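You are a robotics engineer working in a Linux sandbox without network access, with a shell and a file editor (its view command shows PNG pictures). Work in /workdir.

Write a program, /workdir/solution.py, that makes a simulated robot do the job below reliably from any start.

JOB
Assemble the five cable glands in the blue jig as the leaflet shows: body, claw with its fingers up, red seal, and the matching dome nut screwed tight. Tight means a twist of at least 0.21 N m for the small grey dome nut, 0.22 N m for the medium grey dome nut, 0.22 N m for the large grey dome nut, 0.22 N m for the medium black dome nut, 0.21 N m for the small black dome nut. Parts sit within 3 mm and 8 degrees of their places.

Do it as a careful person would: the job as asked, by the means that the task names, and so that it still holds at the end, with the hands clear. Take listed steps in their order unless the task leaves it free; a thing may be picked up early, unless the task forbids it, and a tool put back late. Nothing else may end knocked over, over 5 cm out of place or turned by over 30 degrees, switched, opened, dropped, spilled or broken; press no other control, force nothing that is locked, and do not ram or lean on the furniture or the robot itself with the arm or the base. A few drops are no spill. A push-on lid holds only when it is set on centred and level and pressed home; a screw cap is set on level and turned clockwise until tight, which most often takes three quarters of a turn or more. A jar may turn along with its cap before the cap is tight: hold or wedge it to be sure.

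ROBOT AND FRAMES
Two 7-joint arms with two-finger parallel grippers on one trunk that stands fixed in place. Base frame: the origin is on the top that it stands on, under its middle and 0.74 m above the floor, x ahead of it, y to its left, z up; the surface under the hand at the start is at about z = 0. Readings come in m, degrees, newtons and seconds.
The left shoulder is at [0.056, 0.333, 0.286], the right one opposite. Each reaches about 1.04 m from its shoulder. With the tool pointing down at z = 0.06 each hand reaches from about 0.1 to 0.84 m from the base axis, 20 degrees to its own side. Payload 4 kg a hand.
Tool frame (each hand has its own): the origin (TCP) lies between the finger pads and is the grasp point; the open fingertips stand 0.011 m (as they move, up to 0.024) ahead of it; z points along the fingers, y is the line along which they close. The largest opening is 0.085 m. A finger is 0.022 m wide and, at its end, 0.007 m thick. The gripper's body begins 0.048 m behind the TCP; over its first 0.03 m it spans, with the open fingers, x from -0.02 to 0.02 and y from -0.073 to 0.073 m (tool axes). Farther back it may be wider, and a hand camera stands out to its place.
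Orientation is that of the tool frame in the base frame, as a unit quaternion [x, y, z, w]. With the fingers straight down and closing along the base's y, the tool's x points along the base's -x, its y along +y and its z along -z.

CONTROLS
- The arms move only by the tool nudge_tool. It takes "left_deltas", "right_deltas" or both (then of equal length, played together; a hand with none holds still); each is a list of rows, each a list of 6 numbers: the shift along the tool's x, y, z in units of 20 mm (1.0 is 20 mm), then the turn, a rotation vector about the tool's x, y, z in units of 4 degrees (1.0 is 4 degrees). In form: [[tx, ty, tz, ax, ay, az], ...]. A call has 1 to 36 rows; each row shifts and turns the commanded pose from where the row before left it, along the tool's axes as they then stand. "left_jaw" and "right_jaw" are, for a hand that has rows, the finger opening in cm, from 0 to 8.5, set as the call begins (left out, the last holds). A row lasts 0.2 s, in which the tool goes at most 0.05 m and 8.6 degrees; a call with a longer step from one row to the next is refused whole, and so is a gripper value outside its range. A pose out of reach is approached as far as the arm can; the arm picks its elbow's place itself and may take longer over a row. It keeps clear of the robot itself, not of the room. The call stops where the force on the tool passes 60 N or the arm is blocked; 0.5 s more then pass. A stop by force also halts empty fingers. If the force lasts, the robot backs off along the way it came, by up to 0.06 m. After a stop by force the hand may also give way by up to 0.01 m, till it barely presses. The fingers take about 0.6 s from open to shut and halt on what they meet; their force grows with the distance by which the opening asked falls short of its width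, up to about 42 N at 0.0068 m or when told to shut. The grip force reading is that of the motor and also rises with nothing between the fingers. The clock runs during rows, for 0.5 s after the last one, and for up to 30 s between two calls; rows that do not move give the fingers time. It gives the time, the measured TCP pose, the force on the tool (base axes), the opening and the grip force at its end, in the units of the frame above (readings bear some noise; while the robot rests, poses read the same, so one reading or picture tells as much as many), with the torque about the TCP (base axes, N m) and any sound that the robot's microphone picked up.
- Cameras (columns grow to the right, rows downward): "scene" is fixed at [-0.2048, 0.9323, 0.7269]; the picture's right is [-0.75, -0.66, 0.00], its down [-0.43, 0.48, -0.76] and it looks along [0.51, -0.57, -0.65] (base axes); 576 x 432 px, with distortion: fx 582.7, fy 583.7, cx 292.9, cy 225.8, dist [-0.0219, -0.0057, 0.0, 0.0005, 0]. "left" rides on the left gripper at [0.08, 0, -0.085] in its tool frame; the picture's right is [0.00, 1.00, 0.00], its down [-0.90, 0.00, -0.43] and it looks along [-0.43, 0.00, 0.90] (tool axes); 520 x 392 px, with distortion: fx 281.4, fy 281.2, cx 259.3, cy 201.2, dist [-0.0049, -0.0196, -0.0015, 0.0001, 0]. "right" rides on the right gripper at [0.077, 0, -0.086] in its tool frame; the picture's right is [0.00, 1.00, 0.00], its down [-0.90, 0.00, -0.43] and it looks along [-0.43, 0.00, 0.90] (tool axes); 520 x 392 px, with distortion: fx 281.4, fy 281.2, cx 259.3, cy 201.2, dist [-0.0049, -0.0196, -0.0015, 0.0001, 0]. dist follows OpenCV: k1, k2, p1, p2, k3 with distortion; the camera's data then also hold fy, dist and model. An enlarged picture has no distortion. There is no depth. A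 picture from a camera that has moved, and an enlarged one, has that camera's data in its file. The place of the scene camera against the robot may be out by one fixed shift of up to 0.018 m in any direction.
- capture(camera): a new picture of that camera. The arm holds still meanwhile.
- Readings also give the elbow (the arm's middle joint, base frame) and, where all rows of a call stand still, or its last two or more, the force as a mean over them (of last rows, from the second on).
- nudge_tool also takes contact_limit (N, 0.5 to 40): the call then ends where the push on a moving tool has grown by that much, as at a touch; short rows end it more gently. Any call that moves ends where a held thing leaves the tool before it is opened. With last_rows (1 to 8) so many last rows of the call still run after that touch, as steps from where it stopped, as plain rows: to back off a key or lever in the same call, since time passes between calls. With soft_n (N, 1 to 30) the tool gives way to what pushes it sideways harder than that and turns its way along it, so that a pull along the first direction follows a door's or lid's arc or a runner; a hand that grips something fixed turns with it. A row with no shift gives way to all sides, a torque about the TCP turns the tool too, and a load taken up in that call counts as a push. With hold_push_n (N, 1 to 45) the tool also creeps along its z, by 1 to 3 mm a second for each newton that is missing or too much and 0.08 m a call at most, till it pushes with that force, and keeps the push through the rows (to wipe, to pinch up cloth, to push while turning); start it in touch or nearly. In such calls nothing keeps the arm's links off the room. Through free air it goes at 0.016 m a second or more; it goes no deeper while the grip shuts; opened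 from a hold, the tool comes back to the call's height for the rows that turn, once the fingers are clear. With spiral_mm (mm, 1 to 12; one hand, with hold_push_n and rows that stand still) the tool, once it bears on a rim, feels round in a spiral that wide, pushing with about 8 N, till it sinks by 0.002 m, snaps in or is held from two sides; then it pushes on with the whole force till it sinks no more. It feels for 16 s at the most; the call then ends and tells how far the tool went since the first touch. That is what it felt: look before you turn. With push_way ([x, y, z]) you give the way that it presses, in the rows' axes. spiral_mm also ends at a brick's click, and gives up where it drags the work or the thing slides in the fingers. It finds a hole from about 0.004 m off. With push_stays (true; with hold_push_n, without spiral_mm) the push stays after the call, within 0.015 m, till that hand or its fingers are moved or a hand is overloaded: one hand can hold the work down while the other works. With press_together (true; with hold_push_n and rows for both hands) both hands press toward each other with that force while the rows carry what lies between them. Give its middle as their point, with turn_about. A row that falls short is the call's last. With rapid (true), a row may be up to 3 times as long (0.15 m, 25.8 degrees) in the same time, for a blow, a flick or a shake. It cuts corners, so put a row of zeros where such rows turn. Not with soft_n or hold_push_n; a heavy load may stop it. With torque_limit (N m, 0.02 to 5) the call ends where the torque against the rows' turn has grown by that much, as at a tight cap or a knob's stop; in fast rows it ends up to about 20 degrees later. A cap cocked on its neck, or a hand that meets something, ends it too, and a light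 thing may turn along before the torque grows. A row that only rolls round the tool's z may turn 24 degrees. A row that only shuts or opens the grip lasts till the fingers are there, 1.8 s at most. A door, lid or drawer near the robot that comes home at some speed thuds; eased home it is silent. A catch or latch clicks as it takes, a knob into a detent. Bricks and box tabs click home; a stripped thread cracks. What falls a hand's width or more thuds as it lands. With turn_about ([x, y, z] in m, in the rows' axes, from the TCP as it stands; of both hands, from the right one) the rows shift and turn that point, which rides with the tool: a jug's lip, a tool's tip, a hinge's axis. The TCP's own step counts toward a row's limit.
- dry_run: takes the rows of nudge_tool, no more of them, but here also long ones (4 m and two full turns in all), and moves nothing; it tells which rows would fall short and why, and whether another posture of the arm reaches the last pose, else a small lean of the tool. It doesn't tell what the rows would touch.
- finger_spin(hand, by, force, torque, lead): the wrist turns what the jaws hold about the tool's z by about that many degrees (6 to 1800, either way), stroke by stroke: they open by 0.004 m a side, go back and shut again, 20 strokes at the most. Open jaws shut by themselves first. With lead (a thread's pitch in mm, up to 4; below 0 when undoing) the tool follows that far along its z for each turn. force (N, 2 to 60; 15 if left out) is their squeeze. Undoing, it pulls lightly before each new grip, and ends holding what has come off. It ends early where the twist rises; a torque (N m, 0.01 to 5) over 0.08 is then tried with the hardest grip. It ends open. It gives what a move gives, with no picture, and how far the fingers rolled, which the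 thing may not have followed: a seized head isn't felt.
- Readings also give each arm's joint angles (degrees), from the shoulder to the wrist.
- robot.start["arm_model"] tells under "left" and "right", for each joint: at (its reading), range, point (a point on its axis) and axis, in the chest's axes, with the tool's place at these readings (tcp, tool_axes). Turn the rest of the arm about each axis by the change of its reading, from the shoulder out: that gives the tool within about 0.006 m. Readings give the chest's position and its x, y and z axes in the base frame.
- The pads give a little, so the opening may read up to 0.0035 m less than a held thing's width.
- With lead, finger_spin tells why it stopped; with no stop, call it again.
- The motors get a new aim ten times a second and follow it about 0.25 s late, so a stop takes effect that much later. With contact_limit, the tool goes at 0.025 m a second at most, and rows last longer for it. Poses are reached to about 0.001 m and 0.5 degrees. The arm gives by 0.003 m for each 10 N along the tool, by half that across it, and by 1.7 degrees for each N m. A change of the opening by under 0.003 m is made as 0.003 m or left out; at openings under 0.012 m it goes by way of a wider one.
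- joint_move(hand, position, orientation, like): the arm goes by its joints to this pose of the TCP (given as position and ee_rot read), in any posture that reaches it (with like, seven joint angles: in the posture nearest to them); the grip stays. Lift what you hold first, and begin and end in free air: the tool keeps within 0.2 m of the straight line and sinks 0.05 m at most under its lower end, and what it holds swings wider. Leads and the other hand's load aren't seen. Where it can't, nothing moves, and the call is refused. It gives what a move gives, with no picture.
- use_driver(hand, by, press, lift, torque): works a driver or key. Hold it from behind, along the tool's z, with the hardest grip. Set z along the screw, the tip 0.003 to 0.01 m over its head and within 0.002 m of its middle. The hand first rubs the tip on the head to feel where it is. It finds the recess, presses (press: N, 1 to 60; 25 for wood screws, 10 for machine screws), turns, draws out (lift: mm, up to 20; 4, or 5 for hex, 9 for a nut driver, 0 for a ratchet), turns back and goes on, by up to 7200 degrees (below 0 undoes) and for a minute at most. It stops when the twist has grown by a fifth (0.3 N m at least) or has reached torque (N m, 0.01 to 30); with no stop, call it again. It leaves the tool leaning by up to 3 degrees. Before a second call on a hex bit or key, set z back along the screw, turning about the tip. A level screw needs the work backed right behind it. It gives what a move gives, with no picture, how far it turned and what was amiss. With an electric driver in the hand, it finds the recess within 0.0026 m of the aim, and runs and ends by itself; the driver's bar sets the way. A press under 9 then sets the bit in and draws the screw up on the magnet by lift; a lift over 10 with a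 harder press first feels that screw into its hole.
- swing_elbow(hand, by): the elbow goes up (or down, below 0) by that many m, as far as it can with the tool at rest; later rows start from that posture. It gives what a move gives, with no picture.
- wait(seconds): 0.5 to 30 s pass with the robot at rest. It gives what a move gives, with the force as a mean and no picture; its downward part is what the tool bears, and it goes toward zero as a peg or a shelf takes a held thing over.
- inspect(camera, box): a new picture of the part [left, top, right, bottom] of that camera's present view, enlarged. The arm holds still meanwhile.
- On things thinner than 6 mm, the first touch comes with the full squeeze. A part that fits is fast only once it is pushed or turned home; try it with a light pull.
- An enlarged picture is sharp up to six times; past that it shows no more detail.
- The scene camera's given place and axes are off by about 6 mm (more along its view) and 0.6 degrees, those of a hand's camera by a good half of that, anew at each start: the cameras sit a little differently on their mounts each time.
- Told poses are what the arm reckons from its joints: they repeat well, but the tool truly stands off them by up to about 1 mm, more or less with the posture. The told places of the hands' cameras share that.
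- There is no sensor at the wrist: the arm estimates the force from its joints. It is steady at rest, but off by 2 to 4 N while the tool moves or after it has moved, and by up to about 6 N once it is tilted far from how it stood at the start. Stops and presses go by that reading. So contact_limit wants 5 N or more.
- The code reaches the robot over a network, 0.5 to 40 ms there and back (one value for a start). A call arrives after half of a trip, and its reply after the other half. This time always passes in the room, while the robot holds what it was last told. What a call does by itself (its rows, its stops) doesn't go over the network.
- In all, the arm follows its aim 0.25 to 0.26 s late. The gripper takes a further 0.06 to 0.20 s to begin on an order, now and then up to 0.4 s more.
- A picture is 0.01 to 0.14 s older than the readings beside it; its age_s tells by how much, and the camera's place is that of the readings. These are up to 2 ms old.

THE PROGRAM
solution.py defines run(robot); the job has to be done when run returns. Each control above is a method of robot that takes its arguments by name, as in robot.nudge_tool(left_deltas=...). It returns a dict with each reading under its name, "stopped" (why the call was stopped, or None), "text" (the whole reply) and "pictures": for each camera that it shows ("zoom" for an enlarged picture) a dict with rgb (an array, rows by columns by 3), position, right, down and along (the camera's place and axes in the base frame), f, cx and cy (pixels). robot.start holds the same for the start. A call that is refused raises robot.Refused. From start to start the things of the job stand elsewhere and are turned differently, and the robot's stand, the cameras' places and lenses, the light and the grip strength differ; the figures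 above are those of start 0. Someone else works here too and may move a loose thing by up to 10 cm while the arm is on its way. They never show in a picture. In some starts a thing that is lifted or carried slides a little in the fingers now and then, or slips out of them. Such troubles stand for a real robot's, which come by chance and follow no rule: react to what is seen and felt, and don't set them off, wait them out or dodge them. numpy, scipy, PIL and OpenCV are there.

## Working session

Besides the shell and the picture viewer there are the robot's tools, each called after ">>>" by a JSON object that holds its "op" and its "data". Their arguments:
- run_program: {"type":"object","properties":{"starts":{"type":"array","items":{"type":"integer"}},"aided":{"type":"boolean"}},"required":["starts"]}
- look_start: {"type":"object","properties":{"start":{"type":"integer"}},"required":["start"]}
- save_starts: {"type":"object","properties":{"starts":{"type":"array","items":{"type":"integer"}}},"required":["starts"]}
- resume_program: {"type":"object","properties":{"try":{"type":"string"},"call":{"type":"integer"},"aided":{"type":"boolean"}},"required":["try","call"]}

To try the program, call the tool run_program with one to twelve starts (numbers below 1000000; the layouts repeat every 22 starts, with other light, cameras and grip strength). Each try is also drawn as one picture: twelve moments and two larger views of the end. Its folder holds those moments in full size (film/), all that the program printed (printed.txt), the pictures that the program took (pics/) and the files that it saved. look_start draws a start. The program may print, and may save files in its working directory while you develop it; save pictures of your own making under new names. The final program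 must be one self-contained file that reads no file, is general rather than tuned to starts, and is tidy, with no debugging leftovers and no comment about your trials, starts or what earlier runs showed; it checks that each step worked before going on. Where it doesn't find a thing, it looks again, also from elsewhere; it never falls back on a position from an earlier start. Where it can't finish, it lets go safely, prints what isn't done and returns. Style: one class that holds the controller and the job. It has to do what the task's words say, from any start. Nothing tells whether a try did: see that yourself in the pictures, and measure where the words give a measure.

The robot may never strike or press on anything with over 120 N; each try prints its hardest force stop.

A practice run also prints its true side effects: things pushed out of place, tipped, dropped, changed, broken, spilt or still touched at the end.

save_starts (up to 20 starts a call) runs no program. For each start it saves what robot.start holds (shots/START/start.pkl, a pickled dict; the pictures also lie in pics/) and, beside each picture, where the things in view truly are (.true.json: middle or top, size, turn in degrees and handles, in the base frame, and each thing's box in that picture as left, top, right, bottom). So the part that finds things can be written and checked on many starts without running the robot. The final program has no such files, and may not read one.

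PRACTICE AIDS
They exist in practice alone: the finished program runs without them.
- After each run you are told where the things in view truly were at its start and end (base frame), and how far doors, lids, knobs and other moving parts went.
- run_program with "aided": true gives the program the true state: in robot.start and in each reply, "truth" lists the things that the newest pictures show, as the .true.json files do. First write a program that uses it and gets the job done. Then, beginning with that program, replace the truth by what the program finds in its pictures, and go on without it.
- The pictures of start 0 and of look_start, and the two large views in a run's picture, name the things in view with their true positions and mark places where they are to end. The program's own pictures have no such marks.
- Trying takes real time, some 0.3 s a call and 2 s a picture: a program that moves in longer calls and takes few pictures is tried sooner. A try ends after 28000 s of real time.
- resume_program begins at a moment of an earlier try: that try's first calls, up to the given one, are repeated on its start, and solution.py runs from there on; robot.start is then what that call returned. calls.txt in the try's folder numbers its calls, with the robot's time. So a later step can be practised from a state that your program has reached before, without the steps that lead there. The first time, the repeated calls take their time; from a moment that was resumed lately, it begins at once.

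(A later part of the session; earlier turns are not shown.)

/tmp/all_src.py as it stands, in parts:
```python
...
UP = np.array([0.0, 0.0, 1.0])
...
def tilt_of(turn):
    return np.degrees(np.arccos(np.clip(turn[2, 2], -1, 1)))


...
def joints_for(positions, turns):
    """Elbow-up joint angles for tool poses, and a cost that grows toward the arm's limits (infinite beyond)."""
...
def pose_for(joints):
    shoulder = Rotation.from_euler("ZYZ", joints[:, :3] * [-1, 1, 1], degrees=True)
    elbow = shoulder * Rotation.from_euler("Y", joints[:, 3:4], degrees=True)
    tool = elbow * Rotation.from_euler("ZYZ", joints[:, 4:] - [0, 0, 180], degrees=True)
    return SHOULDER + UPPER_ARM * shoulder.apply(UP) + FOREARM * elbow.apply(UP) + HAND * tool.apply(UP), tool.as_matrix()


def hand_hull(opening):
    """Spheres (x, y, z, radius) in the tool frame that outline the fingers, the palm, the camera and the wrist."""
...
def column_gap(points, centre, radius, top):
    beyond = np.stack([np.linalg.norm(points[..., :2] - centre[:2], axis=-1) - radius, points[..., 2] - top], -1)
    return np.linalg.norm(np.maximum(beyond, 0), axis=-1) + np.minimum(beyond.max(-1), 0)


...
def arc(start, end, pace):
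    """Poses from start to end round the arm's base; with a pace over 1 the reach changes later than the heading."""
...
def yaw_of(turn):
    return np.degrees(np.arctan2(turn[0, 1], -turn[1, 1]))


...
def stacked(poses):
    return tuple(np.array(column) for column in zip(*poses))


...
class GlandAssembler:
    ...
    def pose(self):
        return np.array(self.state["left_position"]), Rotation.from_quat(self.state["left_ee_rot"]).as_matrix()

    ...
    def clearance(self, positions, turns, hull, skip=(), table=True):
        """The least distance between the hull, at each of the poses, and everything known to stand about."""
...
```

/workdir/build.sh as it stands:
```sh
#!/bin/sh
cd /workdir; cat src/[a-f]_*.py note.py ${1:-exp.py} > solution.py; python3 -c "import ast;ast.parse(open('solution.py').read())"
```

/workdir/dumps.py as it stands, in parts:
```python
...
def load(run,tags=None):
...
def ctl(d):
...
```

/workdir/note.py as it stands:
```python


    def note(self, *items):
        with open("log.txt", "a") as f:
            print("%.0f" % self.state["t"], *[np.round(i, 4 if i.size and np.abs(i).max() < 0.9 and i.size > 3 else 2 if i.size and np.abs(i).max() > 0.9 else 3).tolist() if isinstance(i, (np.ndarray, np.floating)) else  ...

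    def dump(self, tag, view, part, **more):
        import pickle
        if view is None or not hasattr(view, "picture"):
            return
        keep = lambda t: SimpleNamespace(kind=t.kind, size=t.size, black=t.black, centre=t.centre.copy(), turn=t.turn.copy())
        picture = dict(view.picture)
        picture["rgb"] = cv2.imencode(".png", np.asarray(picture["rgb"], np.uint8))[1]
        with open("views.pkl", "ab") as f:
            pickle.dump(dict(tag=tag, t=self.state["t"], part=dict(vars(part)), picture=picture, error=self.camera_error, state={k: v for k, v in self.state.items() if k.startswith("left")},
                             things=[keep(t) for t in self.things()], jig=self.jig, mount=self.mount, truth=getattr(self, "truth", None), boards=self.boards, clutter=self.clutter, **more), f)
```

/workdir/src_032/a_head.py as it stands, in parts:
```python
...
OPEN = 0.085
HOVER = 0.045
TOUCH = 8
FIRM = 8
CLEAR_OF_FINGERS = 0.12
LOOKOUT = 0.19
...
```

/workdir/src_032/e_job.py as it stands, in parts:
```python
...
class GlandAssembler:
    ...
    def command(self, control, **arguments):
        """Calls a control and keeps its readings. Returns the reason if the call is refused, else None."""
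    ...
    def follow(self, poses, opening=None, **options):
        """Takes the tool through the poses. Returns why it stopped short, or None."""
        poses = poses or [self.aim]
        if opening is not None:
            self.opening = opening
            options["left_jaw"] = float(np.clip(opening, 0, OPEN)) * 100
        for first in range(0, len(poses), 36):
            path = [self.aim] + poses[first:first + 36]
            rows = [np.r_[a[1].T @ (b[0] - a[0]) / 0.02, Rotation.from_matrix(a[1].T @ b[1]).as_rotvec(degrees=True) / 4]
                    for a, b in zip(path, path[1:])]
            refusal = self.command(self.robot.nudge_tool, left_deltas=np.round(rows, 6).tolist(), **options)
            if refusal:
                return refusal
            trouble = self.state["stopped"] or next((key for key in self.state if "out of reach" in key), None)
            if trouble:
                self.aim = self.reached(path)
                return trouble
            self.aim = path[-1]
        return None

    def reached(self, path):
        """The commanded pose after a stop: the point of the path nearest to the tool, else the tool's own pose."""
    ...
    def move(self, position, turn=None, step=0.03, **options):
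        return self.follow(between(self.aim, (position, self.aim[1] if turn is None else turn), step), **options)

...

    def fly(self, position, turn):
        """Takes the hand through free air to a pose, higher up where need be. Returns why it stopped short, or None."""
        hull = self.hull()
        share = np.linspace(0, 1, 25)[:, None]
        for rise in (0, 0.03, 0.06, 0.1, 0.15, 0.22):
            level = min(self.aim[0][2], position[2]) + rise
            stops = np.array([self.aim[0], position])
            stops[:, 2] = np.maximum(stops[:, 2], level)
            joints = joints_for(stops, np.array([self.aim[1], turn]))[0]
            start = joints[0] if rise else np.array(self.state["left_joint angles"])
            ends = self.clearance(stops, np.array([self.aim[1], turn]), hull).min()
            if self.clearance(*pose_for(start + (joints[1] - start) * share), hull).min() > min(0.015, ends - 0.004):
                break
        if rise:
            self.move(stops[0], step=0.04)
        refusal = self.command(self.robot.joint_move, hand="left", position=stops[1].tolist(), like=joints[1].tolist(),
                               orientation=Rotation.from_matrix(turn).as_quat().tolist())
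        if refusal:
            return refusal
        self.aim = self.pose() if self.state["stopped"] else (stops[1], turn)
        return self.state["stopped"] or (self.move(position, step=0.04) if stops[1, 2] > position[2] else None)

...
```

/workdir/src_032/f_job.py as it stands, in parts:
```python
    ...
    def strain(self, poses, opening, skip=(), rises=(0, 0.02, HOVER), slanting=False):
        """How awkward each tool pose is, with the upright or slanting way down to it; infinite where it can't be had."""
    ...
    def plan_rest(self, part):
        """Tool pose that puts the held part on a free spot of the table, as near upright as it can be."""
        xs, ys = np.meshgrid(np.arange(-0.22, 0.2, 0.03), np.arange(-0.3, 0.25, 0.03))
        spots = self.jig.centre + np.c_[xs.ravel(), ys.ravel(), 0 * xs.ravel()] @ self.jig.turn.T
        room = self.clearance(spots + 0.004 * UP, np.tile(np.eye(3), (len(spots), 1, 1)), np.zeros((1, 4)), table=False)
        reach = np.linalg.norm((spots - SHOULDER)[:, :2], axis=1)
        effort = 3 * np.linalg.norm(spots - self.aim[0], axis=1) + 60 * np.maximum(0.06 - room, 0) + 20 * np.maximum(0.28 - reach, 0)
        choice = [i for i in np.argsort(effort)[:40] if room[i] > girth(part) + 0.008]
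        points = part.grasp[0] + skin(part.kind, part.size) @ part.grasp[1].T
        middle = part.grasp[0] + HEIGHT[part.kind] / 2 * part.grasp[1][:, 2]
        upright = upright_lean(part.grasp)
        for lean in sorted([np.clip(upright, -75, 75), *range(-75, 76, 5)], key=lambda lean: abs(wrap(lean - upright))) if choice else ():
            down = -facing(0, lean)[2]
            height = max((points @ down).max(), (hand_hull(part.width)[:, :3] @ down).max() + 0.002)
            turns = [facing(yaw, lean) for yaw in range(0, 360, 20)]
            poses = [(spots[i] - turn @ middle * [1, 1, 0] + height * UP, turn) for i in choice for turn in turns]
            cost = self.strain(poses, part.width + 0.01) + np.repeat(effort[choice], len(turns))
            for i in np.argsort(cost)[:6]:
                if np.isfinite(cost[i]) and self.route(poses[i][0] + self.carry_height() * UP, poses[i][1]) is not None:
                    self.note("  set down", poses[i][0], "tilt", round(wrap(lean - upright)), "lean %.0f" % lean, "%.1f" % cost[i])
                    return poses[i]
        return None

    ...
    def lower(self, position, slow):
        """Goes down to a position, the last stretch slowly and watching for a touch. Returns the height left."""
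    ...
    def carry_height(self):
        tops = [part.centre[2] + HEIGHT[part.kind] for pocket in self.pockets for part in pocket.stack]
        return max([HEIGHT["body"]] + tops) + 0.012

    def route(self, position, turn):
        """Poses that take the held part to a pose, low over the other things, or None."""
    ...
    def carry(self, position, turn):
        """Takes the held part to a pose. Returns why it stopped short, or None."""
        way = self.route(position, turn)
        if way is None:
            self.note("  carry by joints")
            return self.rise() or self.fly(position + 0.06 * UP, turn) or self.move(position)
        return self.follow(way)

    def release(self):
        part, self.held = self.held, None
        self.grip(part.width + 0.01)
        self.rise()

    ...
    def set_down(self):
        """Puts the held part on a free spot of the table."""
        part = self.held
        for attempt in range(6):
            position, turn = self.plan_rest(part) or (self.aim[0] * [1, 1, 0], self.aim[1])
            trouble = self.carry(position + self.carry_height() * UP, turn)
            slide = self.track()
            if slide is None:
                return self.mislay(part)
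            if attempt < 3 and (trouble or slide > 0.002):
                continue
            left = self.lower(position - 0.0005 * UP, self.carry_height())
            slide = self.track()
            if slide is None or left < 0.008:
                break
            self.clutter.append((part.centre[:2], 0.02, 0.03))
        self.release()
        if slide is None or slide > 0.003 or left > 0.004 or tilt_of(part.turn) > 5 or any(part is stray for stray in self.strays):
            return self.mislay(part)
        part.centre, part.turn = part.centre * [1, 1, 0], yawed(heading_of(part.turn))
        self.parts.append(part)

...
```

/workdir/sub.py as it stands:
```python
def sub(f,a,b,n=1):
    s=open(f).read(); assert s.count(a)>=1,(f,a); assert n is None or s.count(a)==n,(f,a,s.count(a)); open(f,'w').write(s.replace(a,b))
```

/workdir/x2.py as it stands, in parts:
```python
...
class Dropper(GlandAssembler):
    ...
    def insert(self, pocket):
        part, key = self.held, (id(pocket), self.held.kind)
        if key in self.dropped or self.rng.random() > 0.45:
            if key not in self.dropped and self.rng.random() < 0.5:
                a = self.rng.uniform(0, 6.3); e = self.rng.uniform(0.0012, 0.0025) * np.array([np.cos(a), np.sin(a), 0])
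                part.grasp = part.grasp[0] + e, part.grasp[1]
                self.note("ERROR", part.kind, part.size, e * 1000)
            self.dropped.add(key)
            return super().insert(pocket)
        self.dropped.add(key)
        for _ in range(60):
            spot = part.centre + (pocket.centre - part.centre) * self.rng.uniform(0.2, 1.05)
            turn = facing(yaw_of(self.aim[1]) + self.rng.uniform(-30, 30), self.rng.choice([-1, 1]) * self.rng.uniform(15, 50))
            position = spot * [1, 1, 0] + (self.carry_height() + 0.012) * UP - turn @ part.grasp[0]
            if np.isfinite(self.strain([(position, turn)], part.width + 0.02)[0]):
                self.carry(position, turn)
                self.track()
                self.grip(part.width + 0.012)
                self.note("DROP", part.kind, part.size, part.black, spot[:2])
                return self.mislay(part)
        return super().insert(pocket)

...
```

```bash
cd /workdir && cat > e61.py <<'E'
from dumps import *
import sys
run, name = sys.argv[1], sys.argv[2]
last=[]
for d in load(run):
    for t in d.truth or []:
        if name in t['name']:
            m=np.round(t['centre'],3)
            k=[l for l in last if np.linalg.norm(l[1]-m)<0.0025]
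            if k: k[0][2]=round(d.t)
            else: last.append([round(d.t),m,round(d.t),t['tilt']])
for l in last: print(name,l)
E
python3 e61.py 034_start1021 "small grey gland body"; python3 e61.py 034_start1021 "small claw";  python3 e61.py 034_start1012 "small grey gland body"; python3 e61.py 034_start1012 "small claw";
```

```text
small grey gland body [36, array([0.37 , 0.178, 0.015]), 424, 0]
small grey gland body [427, array([0.349, 0.306, 0.072]), 427, 37]
small grey gland body [431, array([0.404, 0.299, 0.015]), 475, 180]
small grey gland body [483, array([0.432, 0.574, 0.068]), 483, 70]
small grey gland body [486, array([0.432, 0.574, 0.02 ]), 486, 70]
small grey gland body [494, array([0.425, 0.56 , 0.016]), 523, 106]
small grey gland body [528, array([0.432, 0.574, 0.065]), 528, 1]
small grey gland body [532, array([0.432, 0.574, 0.016]), 532, 1]
small grey gland body [538, array([0.413, 0.6  , 0.015]), 564, 0]
small grey gland body [568, array([0.245, 0.508, 0.063]), 568, 0]
small grey gland body [572, array([0.292, 0.549, 0.022]), 1694, 0]
small grey gland body [673, array([0.242, 0.712, 0.016]), 1160, 106]
small grey gland body [1171, array([0.401, 0.635, 0.077]), 1171, 0]
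small grey gland body [1175, array([0.401, 0.634, 0.017]), 1208, 0]
small grey gland body [1211, array([0.27 , 0.491, 0.075]), 1211, 0]
small claw [36, array([0.264, 0.693, 0.009]), 664, 0]
small claw [36, array([0.218, 0.518, 0.009]), 617, 0]
small claw [621, array([0.194, 0.491, 0.009]), 1089, 0]
small claw [673, array([ 0.245,  0.72 , -0.731]), 1694, 180]
small claw [1092, array([0.249, 0.497, 0.069]), 1092, 1]
small claw [1094, array([0.193, 0.636, 0.07 ]), 1094, 1]
small claw [1098, array([0.193, 0.636, 0.009]), 1227, 0]
small claw [1230, array([0.244, 0.508, 0.069]), 1230, 0]
small claw [1234, array([0.293, 0.549, 0.039]), 1234, 0]
small claw [1236, array([0.293, 0.549, 0.035]), 1694, 0]
small claw [1263, array([0.293, 0.546, 0.036]), 1263, 6]
small grey gland body [38, array([0.185, 0.403, 0.015]), 639, 0]
small grey gland body [643, array([0.271, 0.493, 0.063]), 643, 0]
small grey gland body [646, array([0.292, 0.549, 0.023]), 2569, 0]
small claw [38, array([0.1  , 0.531, 0.009]), 1124, 0]
small claw [38, array([0.473, 0.585, 0.009]), 331, 0]
small claw [338, array([0.487, 0.59 , 0.009]), 367, 0]
small claw [373, array([0.49 , 0.591, 0.009]), 1230, 0]
small claw [1127, array([0.249, 0.497, 0.069]), 1127, 0]
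small claw [1144, array([0.292, 0.548, 0.038]), 1144, 7]
small claw [1146, array([0.292, 0.549, 0.035]), 1902, 0]
small claw [1233, array([0.431, 0.477, 0.08 ]), 1233, 30]
small claw [1235, array([0.342, 0.448, 0.01 ]), 1282, 90]
small claw [1287, array([0.488, 0.399, 0.009]), 1326, 180]
small claw [1336, array([0.434, 0.603, 0.076]), 1336, 60]
small claw [1340, array([0.433, 0.603, 0.017]), 1340, 60]
small claw [1346, array([0.436, 0.599, 0.01 ]), 1370, 90]
small claw [1376, array([0.433, 0.633, 0.068]), 1376, 1]
small claw [1380, array([0.433, 0.633, 0.009]), 1408, 1]
small claw [1414, array([0.273, 0.248, 0.069]), 1414, 0]
small claw [1416, array([0.292, 0.241, 0.038]), 1416, 0]
small claw [1418, array([0.292, 0.24 , 0.035]), 2569, 0]
small claw [1911, array([0.294, 0.545, 0.037]), 2010, 16]
small claw [2015, array([0.404, 0.547, 0.073]), 2045, 13]
small claw [2019, array([0.403, 0.546, 0.01 ]), 2069, 1]
small claw [2074, array([0.404, 0.576, 0.073]), 2353, 11]
small claw [2079, array([0.404, 0.576, 0.009]), 2384, 0]
small claw [2144, array([0.402, 0.574, 0.009]), 2393, 0]
small claw [2175, array([0.4  , 0.574, 0.073]), 2389, 11]
small claw [2184, array([0.399, 0.573, 0.009]), 2414, 0]
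small claw [2419, array([0.403, 0.606, 0.073]), 2520, 10]
small claw [2423, array([0.403, 0.605, 0.01 ]), 2552, 0]
small claw [2490, array([0.401, 0.604, 0.073]), 2557, 1]
small claw [2561, array([0.4  , 0.604, 0.011]), 2569, 7]
```

```bash
cd /workdir && awk '$1>=640 && $1<=676' runs/034_start1021/log.txt | grep -v ^left | cut -c1-190; echo; awk '$1>=1895 && $1<=2125' runs/034_start1012/log.txt | grep -v -E "^left|carry|track|close" | cut -c1-160 | head -60
```

```text
650   lower left -0.4 [-0.075, -0.139] [-0.9, -1.2, 0.6] None
651   grip -1.8 19.5 0.63 [0.458, 0.171]
652   carry 0 1 37 gap 0.020
652   set down [0.422, 0.592, 0.023] tilt -65 lean 75 3.0
652   carry 0 1 37 gap 0.020
661   track 0.64 0.6 off [0.753, 0.382, -0.615]
664   lower left 5.9 [0.281, -0.037] [-2.2, -1.2, 3.5] stopped in row 13 (left hand): the force on the tool changed by as much as was asked; the commanded pose now lies on the row's line, as
664   track 0.69 0.7 off [0.783, 0.142, 0.349]
667   MISLAID claw 2 [0.428, 0.581, 0.023] None
673   close [([0.431, 0.571, 0.015], 81, 0.56), ([0.438, 0.555, 0.013], 74, 0.49), ([0.429, 0.578, 0.018], 105, 0.46)]

1902   lower left -0.9 [-0.138, -0.598] [-1.1, -3.6, -2.4] None
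1904   MISLAID nut 1 [0.184, 0.63, 0.02] None
1919   pinned [0.177, 0.628, 0.0] tilt 0 0.74 low 0.2
1919 RECOVERED nut 1 [0.177, 0.628, 0.0]
1926 look nut 1 [0.177, 0.628] nut1b:0.73 slant 10
1926   refine nut 0.74 [-0.089, -0.235] off [-0.241, 0.052, 0.391]
1926   plan ('0.39', 0.014, np.True_, -12)
1929   hover 0.74 [-0.415, 0.468] off [-0.593, -0.209, 0.584]
1932   lower left -0.2 [-0.392, 0.211] [-0.1, -0.7, 3.5] None
1934   grip -0.2 31.3 0.69 [-0.024, -0.022]
1938   aside 19
1938   refine body 0.56 [-0.078, 0.264] off [0.221, 0.051, -0.368]
1942   lower left -0.4 [0.078, 0.07] [-1.4, -0.6, 1.7] None
1944   seated nut 1 0.81 [-0.341, -0.103] tilt 0.9 0.80
1944 STEP nut 1 True True
1944 TIGHT 1 True True
1946 look nut 0 [0.423, 0.501] nut0:0.91 slant 1
1946   refine nut 0.93 [-0.212, 0.096] off [0.821, -0.192, -0.246]
1946   plan ('0.08', 0.014, np.True_, 0)
1950   hover 0.68 [0.021, -0.074] off [0.128, -0.144, -0.236]
1953   lower left -0.6 [0.07, 0.35] [-1.1, -1.8, 1.8] None
1954   grip -0.1 31.8 0.62 [-0.19, -0.084]
1958   aside 6
1958   refine body 0.31 [1.9, 0.34] off [0.151, 0.256, -0.083]
1958   set down [0.193, 0.635, 0.026] tilt 0 lean -0 0.5
1964   lower left 0.3 [0.364, 0.474] [-1.7, -0.2, 4.2] None
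1966 STEP nut 0 False False
1968   seated seal 0 0.21 [1.81, 2.13] tilt 14.9 0.74
1968   MISLAID seal 0 [0.292, 0.548, 0.032] None
1977   pinned [0.296, 0.543, 0.033] tilt 6 0.50 low 32.8
1985 examine seal 0 [0.293, 0.605, 0.0] [([0.29, 0.527, 0.005], 20, 0.72), ([0.292, 0.538, 0.015], 107, 0.69), ([0.296, 0.542, 0.039], 146, 0.62)]
1997   pinned [0.296, 0.543, 0.033] tilt 4 0.51 low 32.3
1997   rescue ('0.90', 0.02, 0.034, -4, [0.001, 0.0, 0.032])
2009   lower left -0.5 [-0.47, -0.205] [0.2, -1.1, 1.8] None
2010   grip -0.5 24.7 0.42 [0.313, 0.342]
2011   set down [0.402, 0.545, 0.032] tilt 0 lean -3 0.5
2019   lower left 5.7 [-0.247, 0.162] [-0.3, -1.1, 1.3] stopped in row 18 (left hand): the force on the tool changed by as much as was asked; the commanded pose
2021   MISLAID seal 0 [0.401, 0.543, 0.007] None
2029   pinned [0.403, 0.545, 0.007] tilt 1 0.77 low 6.6
2029   rescue ('0.07', 0.02, 0.034, 1, [-0.0, 0.0, 0.032])
2041   lower left -0.8 [-0.063, 0.153] [-0.8, -0.9, 1.9] None
2042   grip -0.8 21.8 0.39 [0.004, 0.001]
2043   set down [0.402, 0.544, 0.031] tilt 0 lean 1 0.3
2049   lower left 6.9 [0.547, -0.13] [-0.9, -1.3, 0.3] stopped in row 18 (left hand): the force on the tool changed by as much as was asked; the commanded pose 
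2051   MISLAID seal 0 [0.403, 0.545, 0.006] None
2058   pinned [0.404, 0.542, 0.006] tilt 10 0.74 low 5.1
2058   rescue ('0.50', np.float64(0.02), 0.034, 0, [-0.0, 0.0, 0.032])
2068   lower left 0.2 [-0.064, 0.041] [0.4, -1.0, 2.1] None
2069   grip -0.5 25.0 0.43 [0.326, -0.216]
2070   set down [0.402, 0.574, 0.032] tilt 0 lean 0 0.3
2079   lower left 6.1 [1.36, 1.33] [-0.9, -0.6, 1.8] stopped in row 18 (left hand): the force on the tool changed by as much as was asked; the commanded pose no
2081   MISLAID seal 0 [0.403, 0.575, 0.006] None
2088   pinned [0.403, 0.575, 0.007] tilt 2 0.75 low 6.5
2088   rescue ('0.07', np.float64(0.0199), 0.034, 2, [-0.0, 0.0, 0.032])
2100   lower left -0.6 [-0.451, 0.217] [-0.4, -1.1, 1.6] None
2101   grip -0.7 21.8 0.33 [-0.09, 0.298]
2102   set down [0.402, 0.574, 0.032] tilt 0 lean 2 0.3
2109   lower left 6.3 [0.638, 0.592] [-1.1, -1.1, 0.4] stopped in row 18 (left hand): the force on the tool changed by as much as was asked; the commanded pose 
2111   MISLAID seal 0 [0.403, 0.575, 0.006] None
2118   pinned [0.403, 0.575, 0.007] tilt 2 0.75 low 6.3
```

```bash
cd /workdir && cat > e63.py <<'E'
from dumps import *
for run,t0,t1,top in (('034_start1021',655,668,0.036),('034_start1012',1880,1905,0.048)):
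  for d in load(run,['track']):
    if t0<d.t<t1:
        g=ctl(d); P,R=g.pose()
        j,c=joints_for(P[None],R[None])
        p=np.array([0.292,0.549,top])
        hull=hand_hull(0.05); pts=P+hull[:,:3]@R.T
        gap=column_gap(pts,p,0.0125,top)-hull[:,3]
        print(round(d.t), d.tag, P.round(3), 'yaw',round(yaw_of(R)), 'tilt',round(np.degrees(np.arccos(-R[2,2]))), d.state['left_joint angles'], j[0].round(0), 'local',((p-P)@R).round(3), 'gap',gap.min().round(3), hull[gap.argmin()].round(3), d.state['left_elbow'])
E
python3 e63.py;  awk '$1>=1870 && $1<=1905' runs/034_start1012/log.txt | grep -v -E "^left|close" | cut -c1-160; awk '$2>=650 && $2<=674' runs/034_start1021/calls.txt | tr '\n' ';'
```

```text
661 track [0.422 0.593 0.071] yaw -60 tilt 75 [-97.7, 95.6, -71.2, 75.6, 12.5, 76.8, 106.8] [-68.  71.   0.  77. -50.  95. 155.] local [-0.041  0.134 -0.017] gap 0.071 [-0.01   0.05  -0.03   0.008] [-0.006, 0.744, 0.2501]
664 track [0.422 0.592 0.029] yaw -60 tilt 74 [-97.0, 98.9, -69.1, 73.3, 14.4, 76.2, 110.0] [-68.  76.   0.  75. -50.  93. 157.] local [-0.     0.134 -0.029] gap 0.061 [-0.01   0.06  -0.06   0.008] [0.0, 0.742, 0.2261]
1898 track [0.158 0.623 0.101] yaw 20 tilt 75 [-165.6, 76.2, -40.8, 136.4, -52.5, 28.1, 174.3] [-134.   63.    0.  137.  -73.   68. -160.] local [-0.026  0.115  0.11 ] gap 0.111 [-0.011  0.032  0.021  0.   ] [-0.3368, 0.425, 0.39]
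1902 track [0.159 0.622 0.031] yaw 20 tilt 75 [-170.5, 91.8, -42.0, 130.5, -29.0, 19.6, 159.2] [-134.   76.    0.  132.  -75.   66. -153.] local [0.042 0.114 0.093] gap 0.1 [0.011 0.032 0.021 0.   ] [-0.356, 0.3919, 0.2772]
1884   lower left 7.9 [5.34, -7.03] [-1.5, 0.2, 1.0] None
1886   grip -0.2 31.2 0.66 [-3.69, 0.29]
1887   carry 0.2 1 22 gap 0.036
1887   set down [0.159, 0.623, 0.032] tilt -55 lean 75 1.9
1887   carry 0.2 1 22 gap 0.036
1898   track 0.88 0.6 off [0.439, -0.15, 0.466]
1902   lower left -0.9 [-0.138, -0.598] [-1.1, -3.6, -2.4] None
1902   track 0.79 0.4 off [0.055, 0.82, 0.811]
1904   MISLAID nut 1 [0.184, 0.63, 0.02] None
325 650.9 s nudge_tool;326 651.0 s inspect;327 652.1 s nudge_tool;328 660.0 s nudge_tool;329 660.9 s nudge_tool;330 660.9 s inspect;331 664.4 s nudge_tool;332 664.5 s inspect;333 665.6 s nudge_tool;334 666.7 s nudge_tool;335 667.5 s nudge_tool;336 673.1 s joint_move;337 673.1 s inspect;
```

```bash
cd /workdir && cat > e64.py <<'E'
from dumps import *
import glob, re
rows=[]
for run in sorted(os.path.basename(p) for p in glob.glob('/workdir/runs/03[1-4]_start*')):
    ds=load(run,['track','grip'])
    log=open(f'/workdir/runs/{run}/log.txt').read().split('\n')
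    carries=[(float(l.split()[0]),float(l.split()[2]),float(l.split()[3])) for l in log if re.match(r'\d+   carry [\d.]+ ',l)]
    for a,b in zip(ds,ds[1:]):
        if a.tag!='grip' or b.tag!='track' or b.t-a.t>40: continue
        c=[x for x in carries if a.t-1<=x[0]<=b.t]
        if not c: continue
        _,extra,pace=c[-1]
        P0,R0=ctl(a).pose(); P1,R1=ctl(b).pose()
        way=arc((P0+(0.045+extra)*UP,R0),(P1+extra*UP,R1),pace)
        way=[(P0+(0.045+extra)*UP,R0)]+way
        j,cost=joints_for(*stacked(way))
        act=np.array(b.state['left_joint angles']); m=joints_for(P1[None],R1[None])[0][0]
        act0=np.array(a.state['left_joint angles'])
        rows.append((run[4:],round(b.t),np.degrees(np.arccos(-R1[2,2])),extra,pace,act0[2],act[2],abs(act-m).max(),j[:,5].min(),abs(j[:,6]).max(),abs(j[:,4]).max(),abs(np.diff(j,axis=0)).max(),b.state['left_elbow'][2],any('reach' in k for k in b.state)))
pickle.dump(rows,open('/tmp/rows.pkl','wb'))
print(len(rows))
print('run t tilt extra pace j3_0 j3 dev minj6 maxj7 maxj5 step elbowz reach')
for r in sorted(rows,key=lambda r:-r[7])[:45]: print(r[0],r[1],*[round(float(x),2) if i in(1,2,10) else round(x) for i,x in enumerate(r[2:])])
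a=np.array([r[2:] for r in rows],float)
for lo,hi in ((0,15),(15,35),(35,55),(55,80)):
    s=a[(a[:,0]>=lo)&(a[:,0]<hi)]; print(lo,hi,len(s),'|j3|',np.percentile(abs(s[:,4]),[50,90,99,100]).round(),'dev',np.percentile(s[:,5],[50,90,99,100]).round())
E
python3 e64.py
```

```text
1185
run t tilt extra pace j3_0 j3 dev minj6 maxj7 maxj5 step elbowz reach
start1021 200 70 0.0 1.0 1 -27 350 41 179 67 354 0.57 1
start1018 471 75 0.0 1.0 1 -38 347 24 177 84 354 0.49 1
start61 1345 61 0.2 1.0 -2 -21 341 58 159 44 12 0.52 0
start1003 780 64 0.0 1.0 1 38 340 5 178 116 355 0.48 1
start1012 1520 66 0.2 1.0 2 -52 334 58 154 65 12 0.37 0
start1000 1398 75 0.2 1.0 -6 -35 334 51 164 64 11 0.4 0
start1012 1898 75 0.2 1.0 1 -41 334 60 162 64 9 0.39 0
start1012 866 64 0.2 1.0 -6 -54 333 25 151 74 21 0.38 0
start1012 1479 70 0.2 1.0 -2 -46 333 49 160 67 15 0.36 0
start1021 137 70 0.2 1.0 -8 -47 331 37 160 73 14 0.36 0
start1018 1120 70 0.2 1.0 -6 -38 330 74 162 55 5 0.4 0
start62 992 75 0.2 1.0 -1 58 325 58 161 76 11 0.3 0
start1003 514 70 0.2 1.0 7 -119 175 70 138 70 6 0.04 1
start1021 281 24 0.0 1.0 0 25 105 10 131 108 76 0.67 0
start1018 915 63 0.04 1.0 -7 -90 90 10 148 76 30 0.22 0
start1009 161 70 0.0 0.3 -3 -90 90 17 154 69 22 0.19 0
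start1021 661 75 0.0 1.0 -5 -71 71 22 155 68 13 0.25 0
start1009 358 61 0.1 1.0 0 -67 67 35 148 56 14 0.33 0
start1021 1171 65 0.0 1.0 1 -66 66 25 150 91 12 0.32 0
start1000 926 70 0.2 3.0 0 65 65 25 152 65 16 0.32 0
start1000 689 70 0.0 3.0 3 64 64 20 156 64 17 0.32 0
start92 504 59 0.0 1.0 -3 -63 63 31 149 51 11 0.36 0
start63 394 60 0.0 1.0 -7 -61 61 26 153 64 12 0.36 0
start85 211 75 0.0 1.0 -1 -61 61 32 159 62 13 0.3 0
start1009 1094 70 0.01 3.0 -5 -61 61 20 149 70 19 0.32 0
start1003 1076 63 0.0 3.0 -1 -59 59 19 163 55 16 0.35 0
start1006 226 75 0.0 1.0 0 -59 59 41 157 59 13 0.31 0
start1006 820 70 0.0 3.0 -2 58 58 37 144 50 14 0.31 0
start1021 345 70 0.04 3.0 0 -58 58 43 151 52 10 0.32 0
start1012 325 75 0.0 1.0 -1 -57 57 39 148 57 12 0.29 0
start1012 1780 75 0.0 1.0 -2 -56 56 48 151 57 10 0.33 0
start1021 483 70 0.0 0.3 -2 -56 56 39 155 58 13 0.34 0
start1012 373 75 0.0 1.0 0 -55 55 49 148 56 11 0.3 0
start1015 759 55 0.2 1.0 -4 55 55 39 168 50 12 0.42 0
start1015 1510 65 0.01 0.3 0 55 55 50 151 50 10 0.4 0
start1018 707 64 0.0 1.0 1 -54 54 41 154 50 11 0.38 0
start1000 1222 65 0.2 1.0 2 54 54 50 141 51 10 0.39 0
start62 594 60 0.0 3.0 -5 53 53 25 157 48 19 0.42 0
start77 225 75 0.0 1.0 0 -52 52 52 154 50 10 0.31 0
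start1006 910 59 0.0 1.0 3 -52 52 37 153 39 12 0.4 0
start1012 1617 24 0.0 1.0 0 52 52 21 136 38 13 0.61 0
start1018 522 60 0.0 1.0 1 -52 52 42 153 38 10 0.37 0
start1021 528 65 0.0 3.0 4 -52 52 36 154 58 12 0.37 0
start1009 499 65 0.0 1.0 6 -50 50 40 147 65 12 0.38 0
start1018 1506 75 0.0 1.0 -6 50 50 37 160 73 13 0.37 0
0 15 830 |j3| [ 9. 21. 36. 47.] dev [ 9. 21. 36. 47.]
15 35 225 |j3| [10. 26. 44. 52.] dev [ 10.  26.  45. 105.]
35 55 58 |j3| [ 5. 26. 45. 55.] dev [ 5. 26. 45. 55.]
55 80 69 |j3| [ 50.  64. 100. 119.] dev [ 54. 333. 348. 350.]/workdir/e64.py:19: RuntimeWarning: invalid value encountered in arccos
  rows.append((run[4:],round(b.t),np.degrees(np.arccos(-R1[2,2])),extra,pace,act0[2],act[2],abs(act-m).max(),j[:,5].min(),abs(j[:,6]).max(),abs(j[:,4]).max(),abs(np.diff(j,axis=0)).max(),b.state['left_elbow'][2],any('reach' in k for k in b.state)))
```

```bash
cd /workdir && cat > e65.py <<'E'
from dumps import *
import pickle,glob
s=pickle.load(open(sorted(glob.glob('shots/*/start.pkl'))[0],'rb'))
print([ (j['range']) for j in s['arm_model']['left']['joints']] if 'joints' in s['arm_model']['left'] else s['arm_model']['left'])
for run,t0,t1 in (('034_start1021',663,675),('034_start1012',1901,1913)):
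    ds=[d for d in load(run,['track','close']) if t0<d.t<t1]
    a,b=ds[0],ds[1]
    g=ctl(a)
    j0,j1=np.array(a.state['left_joint angles']),np.array(b.state['left_joint angles'])
    print(j0,j1,b.t)
    P,R=pose_for(j0+(j1-j0)*np.linspace(0,1,13)[:,None])
    P=P+0.045*UP*np.linspace(1,0,13)[:,None]
    print(np.c_[P,g.clearance(P,R,hand_hull(0.05))].round(3))
E
python3 e65.py 2>&1 | cut -c1-900;  awk '$2>=1901 && $2<=1913' runs/034_start1012/calls.txt | tr '\n' ';'
```

```text
{'at': [-55.14, 23.96, 26.56, 78.12, -10.62, 80.29, -98.53], 'range': [[-175.0, 175.0], [-126.0, 126.0], [-175.0, 175.0], [2.0, 145.0], [-175.0, 175.0], [-117.0, 117.0], [-175.0, 175.0]], 'point': [[0.06, 0.33, -0.1283], [0.0556, 0.3331, 0.0], [0.0992, 0.4068, 0.1923], [0.1542, 0.4758, 0.3834], [0.1908, 0.6779, 0.3473], [0.2064, 0.7812, 0.3296], [0.2066, 0.7814, 0.1622]], 'axis': [[0.0, 0.0, -1.0], [-0.8206, 0.5715, 0.0], [0.2321, 0.3333, 0.9138], [-0.9675, 0.176, 0.1816], [0.1459, 0.975, -0.1673], [-0.989, 0.148, 0.0], [0.0002, 0.0014, -1.0]], 'slides': [False, False, False, False, False, False, False], 'tcp': [0.2067, 0.7816, 0.0201], 'tool_axes': [[-1.0, -0.0002, -0.0002], [-0.0002, 1.0, 0.0014], [0.0002, 0.0014, -1.0]]}
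[-97.   98.9 -69.1  73.3  14.4  76.2 110. ] [-36.7  26.8  -0.6 107.4   0.3  46.   35.9] 673.1
[[ 0.43   0.591  0.062  0.027]
 [ 0.432  0.565  0.049  0.018]
 [ 0.429  0.545  0.037  0.012]
 [ 0.423  0.532  0.028 -0.001]
 [ 0.415  0.525  0.021 -0.01 ]
 [ 0.407  0.523  0.019 -0.014]
 [ 0.401  0.527  0.021 -0.012]
 [ 0.395  0.534  0.029 -0.003]
 [ 0.392  0.543  0.041  0.012]
 [ 0.391  0.553  0.058  0.031]
 [ 0.391  0.562  0.08   0.05 ]
 [ 0.393  0.569  0.105  0.071]
 [ 0.394  0.575  0.133  0.097]]
[-170.5   91.8  -42.   130.5  -29.    19.6  159.2] [-72.3  16.2   0.7 126.1  -0.7  37.9  58.6] 1911.1
[[ 0.16   0.624  0.067  0.046]
 [ 0.168  0.596  0.045  0.027]
 [ 0.167  0.572  0.026  0.004]
 [ 0.159  0.554  0.013 -0.013]
 [ 0.148  0.544  0.005 -0.024]
 [ 0.135  0.541  0.003 -0.028]
 [ 0.123  0.546  0.006 -0.025]
 [ 0.115  0.556  0.015 -0.015]
 [ 0.112  0.57   0.03   0.001]
 [ 0.114  0.586  0.05   0.023]
 [ 0.122  0.602  0.074  0.05 ]
 [ 0.135  0.615  0.101  0.081]
 [ 0.152  0.624  0.132  0.114]]
965 1902.1 s nudge_tool;966 1902.1 s inspect;967 1903.1 s nudge_tool;968 1904.2 s nudge_tool;969 1905.0 s nudge_tool;970 1911.1 s joint_move;971 1911.1 s inspect;
```

```bash
cd /workdir && cat > ed.py <<'E'
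from sub import sub
s=open("src/e_job.py").read()
a=s.index("    def fly(self"); b=s.index("        refusal = self.command(self.robot.joint_move, hand=\"left\"")
sub("src/e_job.py", s[a:b], '''    def sweeps_clear(self, start, end):
        """Whether the hand keeps off everything while the joints turn from one posture to another."""
        gaps = self.clearance(*pose_for(np.linspace(start, end, 25)), self.hull())
        return gaps.min() > min(0.015, gaps[0] - 0.004, gaps[-1] - 0.004)

    def fly(self, position, turn):
        """Takes the hand through free air to a pose, higher up where need be. Returns why it stopped short, or None."""
        lowest = min(self.aim[0][2], position[2])
        for rise in RISES:
            stops = np.array([self.aim[0], position])
            stops[:, 2] = np.maximum(stops[:, 2], lowest + rise)
            joints = joints_for(stops, np.array([self.aim[1], turn]))[0]
            if stops[0, 2] > self.aim[0][2]:
                if rise < RISES[-1] and not self.sweeps_clear(*joints):
                    continue
                self.move(stops[0], step=0.04)
            if self.sweeps_clear(self.state["left_joint angles"], joints[1]):
                break
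        else:
            self.note("  UNCLEAR", stops)  # DEV
''')
sub("src/e_job.py", '''        else:
            self.note("  UNCLEAR", stops)  # DEV
''', '''        self.note("  fly", rise, self.state["left_joint angles"][2], self.sweeps_clear(self.state["left_joint angles"], joints[1])) if rise > 0.06 or abs(self.state["left_joint angles"][2]) > 40 else None
''')
sub("src/a_head.py", "HOVER = 0.045\n", "HOVER = 0.045\nRISES = (0, 0.03, 0.06, 0.1, 0.15, 0.22)\nSTEEP = 57\n")
sub("src/f_job.py", '''        """Takes the held part to a pose. Returns why it stopped short, or None."""
        way = self.route(position, turn)
        if way is None:
            self.note("  carry by joints")
            return self.rise() or self.fly(position + 0.06 * UP, turn) or self.move(position)
        return self.follow(way)
''', '''        """Takes the held part to a pose. Returns why it stopped short, or None.

        With the tool leaning far, rows would let the elbow swing down toward the table, so the arm goes by its joints.
        """
        way = 180 - min(tilt_of(turn), tilt_of(self.aim[1])) < STEEP and self.route(position, turn)
        trouble = self.follow(way) if way else None
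        if not way or "out of reach" in (trouble or ""):
            self.note("  carry by joints", trouble)
            return self.fly(position + 0.02 * UP, turn) or self.move(position)
        return trouble
''')
sub("src/f_job.py", '''                if np.isfinite(cost[i]) and self.route(poses[i][0] + self.carry_height() * UP, poses[i][1]) is not None:
''', '''                if np.isfinite(cost[i]) and (abs(lean) > STEEP or self.route(poses[i][0] + self.carry_height() * UP, poses[i][1])):
''')
sub("src/f_job.py", '''            cost = self.strain(poses, part.width + 0.01) + np.repeat(effort[choice], len(turns))
''', '''            cost = self.strain(poses, part.width + 0.01, rises=(0, 0.02, self.carry_height() + 0.02))
            cost += np.repeat(effort[choice], len(turns))
''')
sub("src/f_job.py", '''            if attempt < 3 and (trouble or slide > 0.002):
                continue
            left = self.lower(position - 0.0005 * UP, self.carry_height())
''', '''            if trouble:
                self.clutter.append((position[:2], 0.02, 0.0))
                position = self.aim[0] * [1, 1, 0]
            if trouble and attempt < 5 or slide > 0.002 and attempt < 3:
                continue
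            left = self.lower(position - 0.0005 * UP, self.carry_height())
''')
E
python3 ed.py && sed -n 1,200p mock.py | head -120
```

```text
"""Kinematic stand-in for the robot with vision replaced by the truth; only for catching logic errors."""
import sys, json, glob, time, os, traceback
import numpy as np
from types import SimpleNamespace as NS
from scipy.spatial.transform import Rotation as Rot
import dev
S={}; exec(compile(open('/workdir/solution.py').read(),'/workdir/solution.py','exec'),S); globals().update({k:v for k,v in S.items() if not k.startswith('__')})
JIG=json.load(open('/workdir/jigs.json'))
def layout(s):
    J=np.r_[JIG[str(s)],0]; P=[NS(kind=t.kind,size=t.size,black=t.black,centre=np.r_[t.xy,0],turn=yawed(t.yaw)) for t in dev.truth(s)]
    if os.path.exists(f'/workdir/layouts/{s}.json'):
        P=[NS(kind=k,size=z,black=b,centre=np.r_[x,y,0],turn=yawed(a)) for k,z,b,x,y,a in json.load(open(f'/workdir/layouts/{s}.json'))]
    rng=np.random.default_rng(s)
    for kind in HEIGHT:
        need=[(z,b and kind in HEXAGONAL) for z,b,_ in POCKETS]
        for p in P:
            if p.kind==kind: need.remove((p.size,p.black))
        for z,b in need:
            while True:
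                c=J+[rng.uniform(-0.25,0.16),rng.uniform(-0.28,0.28),0]
                if (abs(c-J)[0]>0.08 or abs(c-J)[1]>0.24) and all(np.linalg.norm(c-p.centre)>0.06 for p in P) and robot_gap(c[None])[0]>0.04: break
            P.append(NS(kind=kind,size=z,black=b,centre=c,turn=yawed(rng.uniform(0,60))))
    return J,P
class Robot:
    class Refused(Exception): pass
    def __init__(s,start):
        s.J,s.parts=layout(start); s.p=np.array([0.2067,0.7817,0.306]); s.R=facing(180); s.w=0.085; s.t=0; s.held=None; s.calls=0; s.pics=0; s.nut=None; s.start={}
    def reply(s,stopped=None):
        s.calls+=1
        q,c=joints_for(s.p[None],s.R[None])
        return {'t':s.t,'left_position':s.p.tolist(),'left_ee_rot':Rot.from_matrix(s.R).as_quat().tolist(),'left_grip_width':s.w,'left_gripper_force':20,'left_joint angles':q[0].tolist(),'stopped':stopped,'left_contact_force':[0,0,0],'left_ft_torque':[0,0,0],'text':'','right_position':[0.37,-0.33,0.35]}
    def wait(s,seconds): s.t+=seconds; return s.reply()
    def pic(s):
        s.pics+=1; s.t+=0.3
        return dict(rgb=np.zeros((392,520,3),'u1')[:392,:520],position=s.p+s.R@[0.08,0,-0.085],right=s.R[:,1],down=s.R@[-0.903,0,-0.43],along=s.R@[-0.43,0,0.903],f=281.4,cx=259.3,cy=201.2)
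    def capture(s,camera): return {'pictures':{'left':s.pic()}}
    def inspect(s,camera,box):
        assert 0<=box[0]<box[2]<=520 and 0<=box[1]<box[3]<=392, box
        p=s.pic(); k=520/(box[2]-box[0]); p.update(f=281.4*k,cx=(259.3-box[0])*k,cy=(201.2-box[1])*k); return {'pictures':{'zoom':p}}
    def sync(s):
        if s.held: s.held.centre,s.held.turn=s.p+s.R@s.g[0],s.R@s.g[1]
    def joint_move(s,hand,position,orientation,like):
        s.t+=2.5
        if hand=='left': s.p,s.R=np.array(position),Rot.from_quat(orientation).as_matrix(); s.sync(); assert np.isfinite(joints_for(s.p[None],s.R[None])[1][0]),'unreachable'
        return s.reply()
    def nudge_tool(s,left_deltas,left_jaw=None,contact_limit=None,torque_limit=None,hold_push_n=None,spiral_mm=None,push_way=None):
        assert 1<=len(left_deltas)<=36; s.t+=0.5
        if left_jaw is not None:
            w=left_jaw/100; assert 0<=w<=0.085; s.t+=0.6
            if w>s.w:
                if s.held:
                    p=s.held; on=abs(p.centre-s.J)[0]<0.01 and abs(p.centre-s.J)[1]<0.17
                    p.centre=p.centre*[1,1,0]+UP*(SEAT[p.kind] if on else 0)
                s.held=None; s.w=w
            else:
                tip=s.p+s.R[:,2]*0.02; near=[p for p in s.parts if np.linalg.norm(p.centre+UP*(TIP[p.kind]+0.004)-tip)<0.016 and w<grip_width(p)]
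                if near:
                    s.held=p=max(near,key=grip_width); s.w=grip_width(p); s.g=s.R.T@(p.centre-s.p),s.R.T@p.turn
                else: s.w=w
        for r in np.array(left_deltas):
            d,a=r[:3]*0.02,r[3:]*4
            assert np.linalg.norm(d)<=0.05 and np.linalg.norm(a)<=(24 if np.abs(r[:5]).max()<1e-5 else 8.6),r
            s.p=s.p+s.R@d; s.R=s.R@spin(np.radians(a)); s.t+=max(0.2,np.linalg.norm(d)/0.025 if contact_limit else 0); s.sync()
            if not np.isfinite(joints_for(s.p[None],s.R[None])[1][0]): print('   out of reach',s.p.round(3),joints_for(s.p[None],s.R[None])[0].round())
            if torque_limit and s.held:
                s.held.turned=getattr(s.held,'turned',0)+np.linalg.norm(a)
                if s.held.turned>1465: return s.reply('the torque grew')
        return s.reply()
def play(start):
    r=Robot(start); G=S['GlandAssembler']
    def view(picture,error=np.zeros(6)):
        v=make_camera(picture,error); v.picture=picture; v.rgb=picture['rgb']; v.hidden=lambda p:0; return v
    S['make_view']=view
    S['fit']=lambda views,outline,centre,turn,freedoms:(views[0].hidden(centre[None]+[[0,0,0.01]]),(centre.copy(),turn.copy(),0.8))[1]
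    S['traced']=lambda *a:None
    S['find_plate']=lambda v:NS(centre=r.J,turn=np.eye(3))
    S['find_parts']=lambda v:[NS(kind=p.kind,size=p.size,black=p.black,centre=p.centre.copy(),turn=p.turn.copy(),score=0.8,evidence=3,whole=True,distance=np.linalg.norm(v.eye-p.centre)) for p in r.parts if p.centre[2]<0.001 and in_picture(v,project(v,p.centre[None]),25)[0]]
    S['find_furniture']=lambda *a:([(np.array([0.208,-0.208,-1]),np.array([0.41,0.235,0.27])),(np.array([0.176,-0.6,-1]),np.array([0.38,-0.358,0.27]))],[(r.J[:2]+[-0.018,-0.378],0.077,0.03)])
    if os.path.exists('log.txt'): os.remove('log.txt')
    t=time.time(); S['run'](r); L=open('log.txt').read()
    print(start,'placed',sum(p.centre[2]>0.001 for p in r.parts),'tight',sum(getattr(p,'turned',0)>1465 for p in r.parts),'t',round(r.t),'calls',r.calls,'pics',r.pics,'staged',L.count('set down'),'cpu',round(time.time()-t),[l for l in L.split('\n') if 'MISLAID' in l or 'joints' in l],flush=True)
if __name__=='__main__':
    os.makedirs('/tmp/mock%s'%sys.argv[1],exist_ok=True); os.chdir('/tmp/mock%s'%sys.argv[1])
    for a in sys.argv[1:]:
        try: play(int(a))
        except Exception: print(a,traceback.format_exc()[-900:])
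```

```bash
cd /workdir && ./build.sh && (for s in 0 3 7 13; do timeout 500 python3 mock.py $s 2>&1 | tail -1 & done; wait); sed -i 's/> 2300/> 1500/; s/self.rng.random() > 0.45/self.rng.random() > 0.6/' x2.py && ./build.sh x2.py
```

```text
0 placed 20 tight 5 t 1001 calls 514 pics 193 staged 1 cpu 29 []
13 placed 20 tight 5 t 1117 calls 556 pics 198 staged 2 cpu 31 []
3 placed 20 tight 5 t 1092 calls 550 pics 203 staged 3 cpu 32 []
7 placed 20 tight 5 t 1095 calls 552 pics 203 staged 3 cpu 33 []
```

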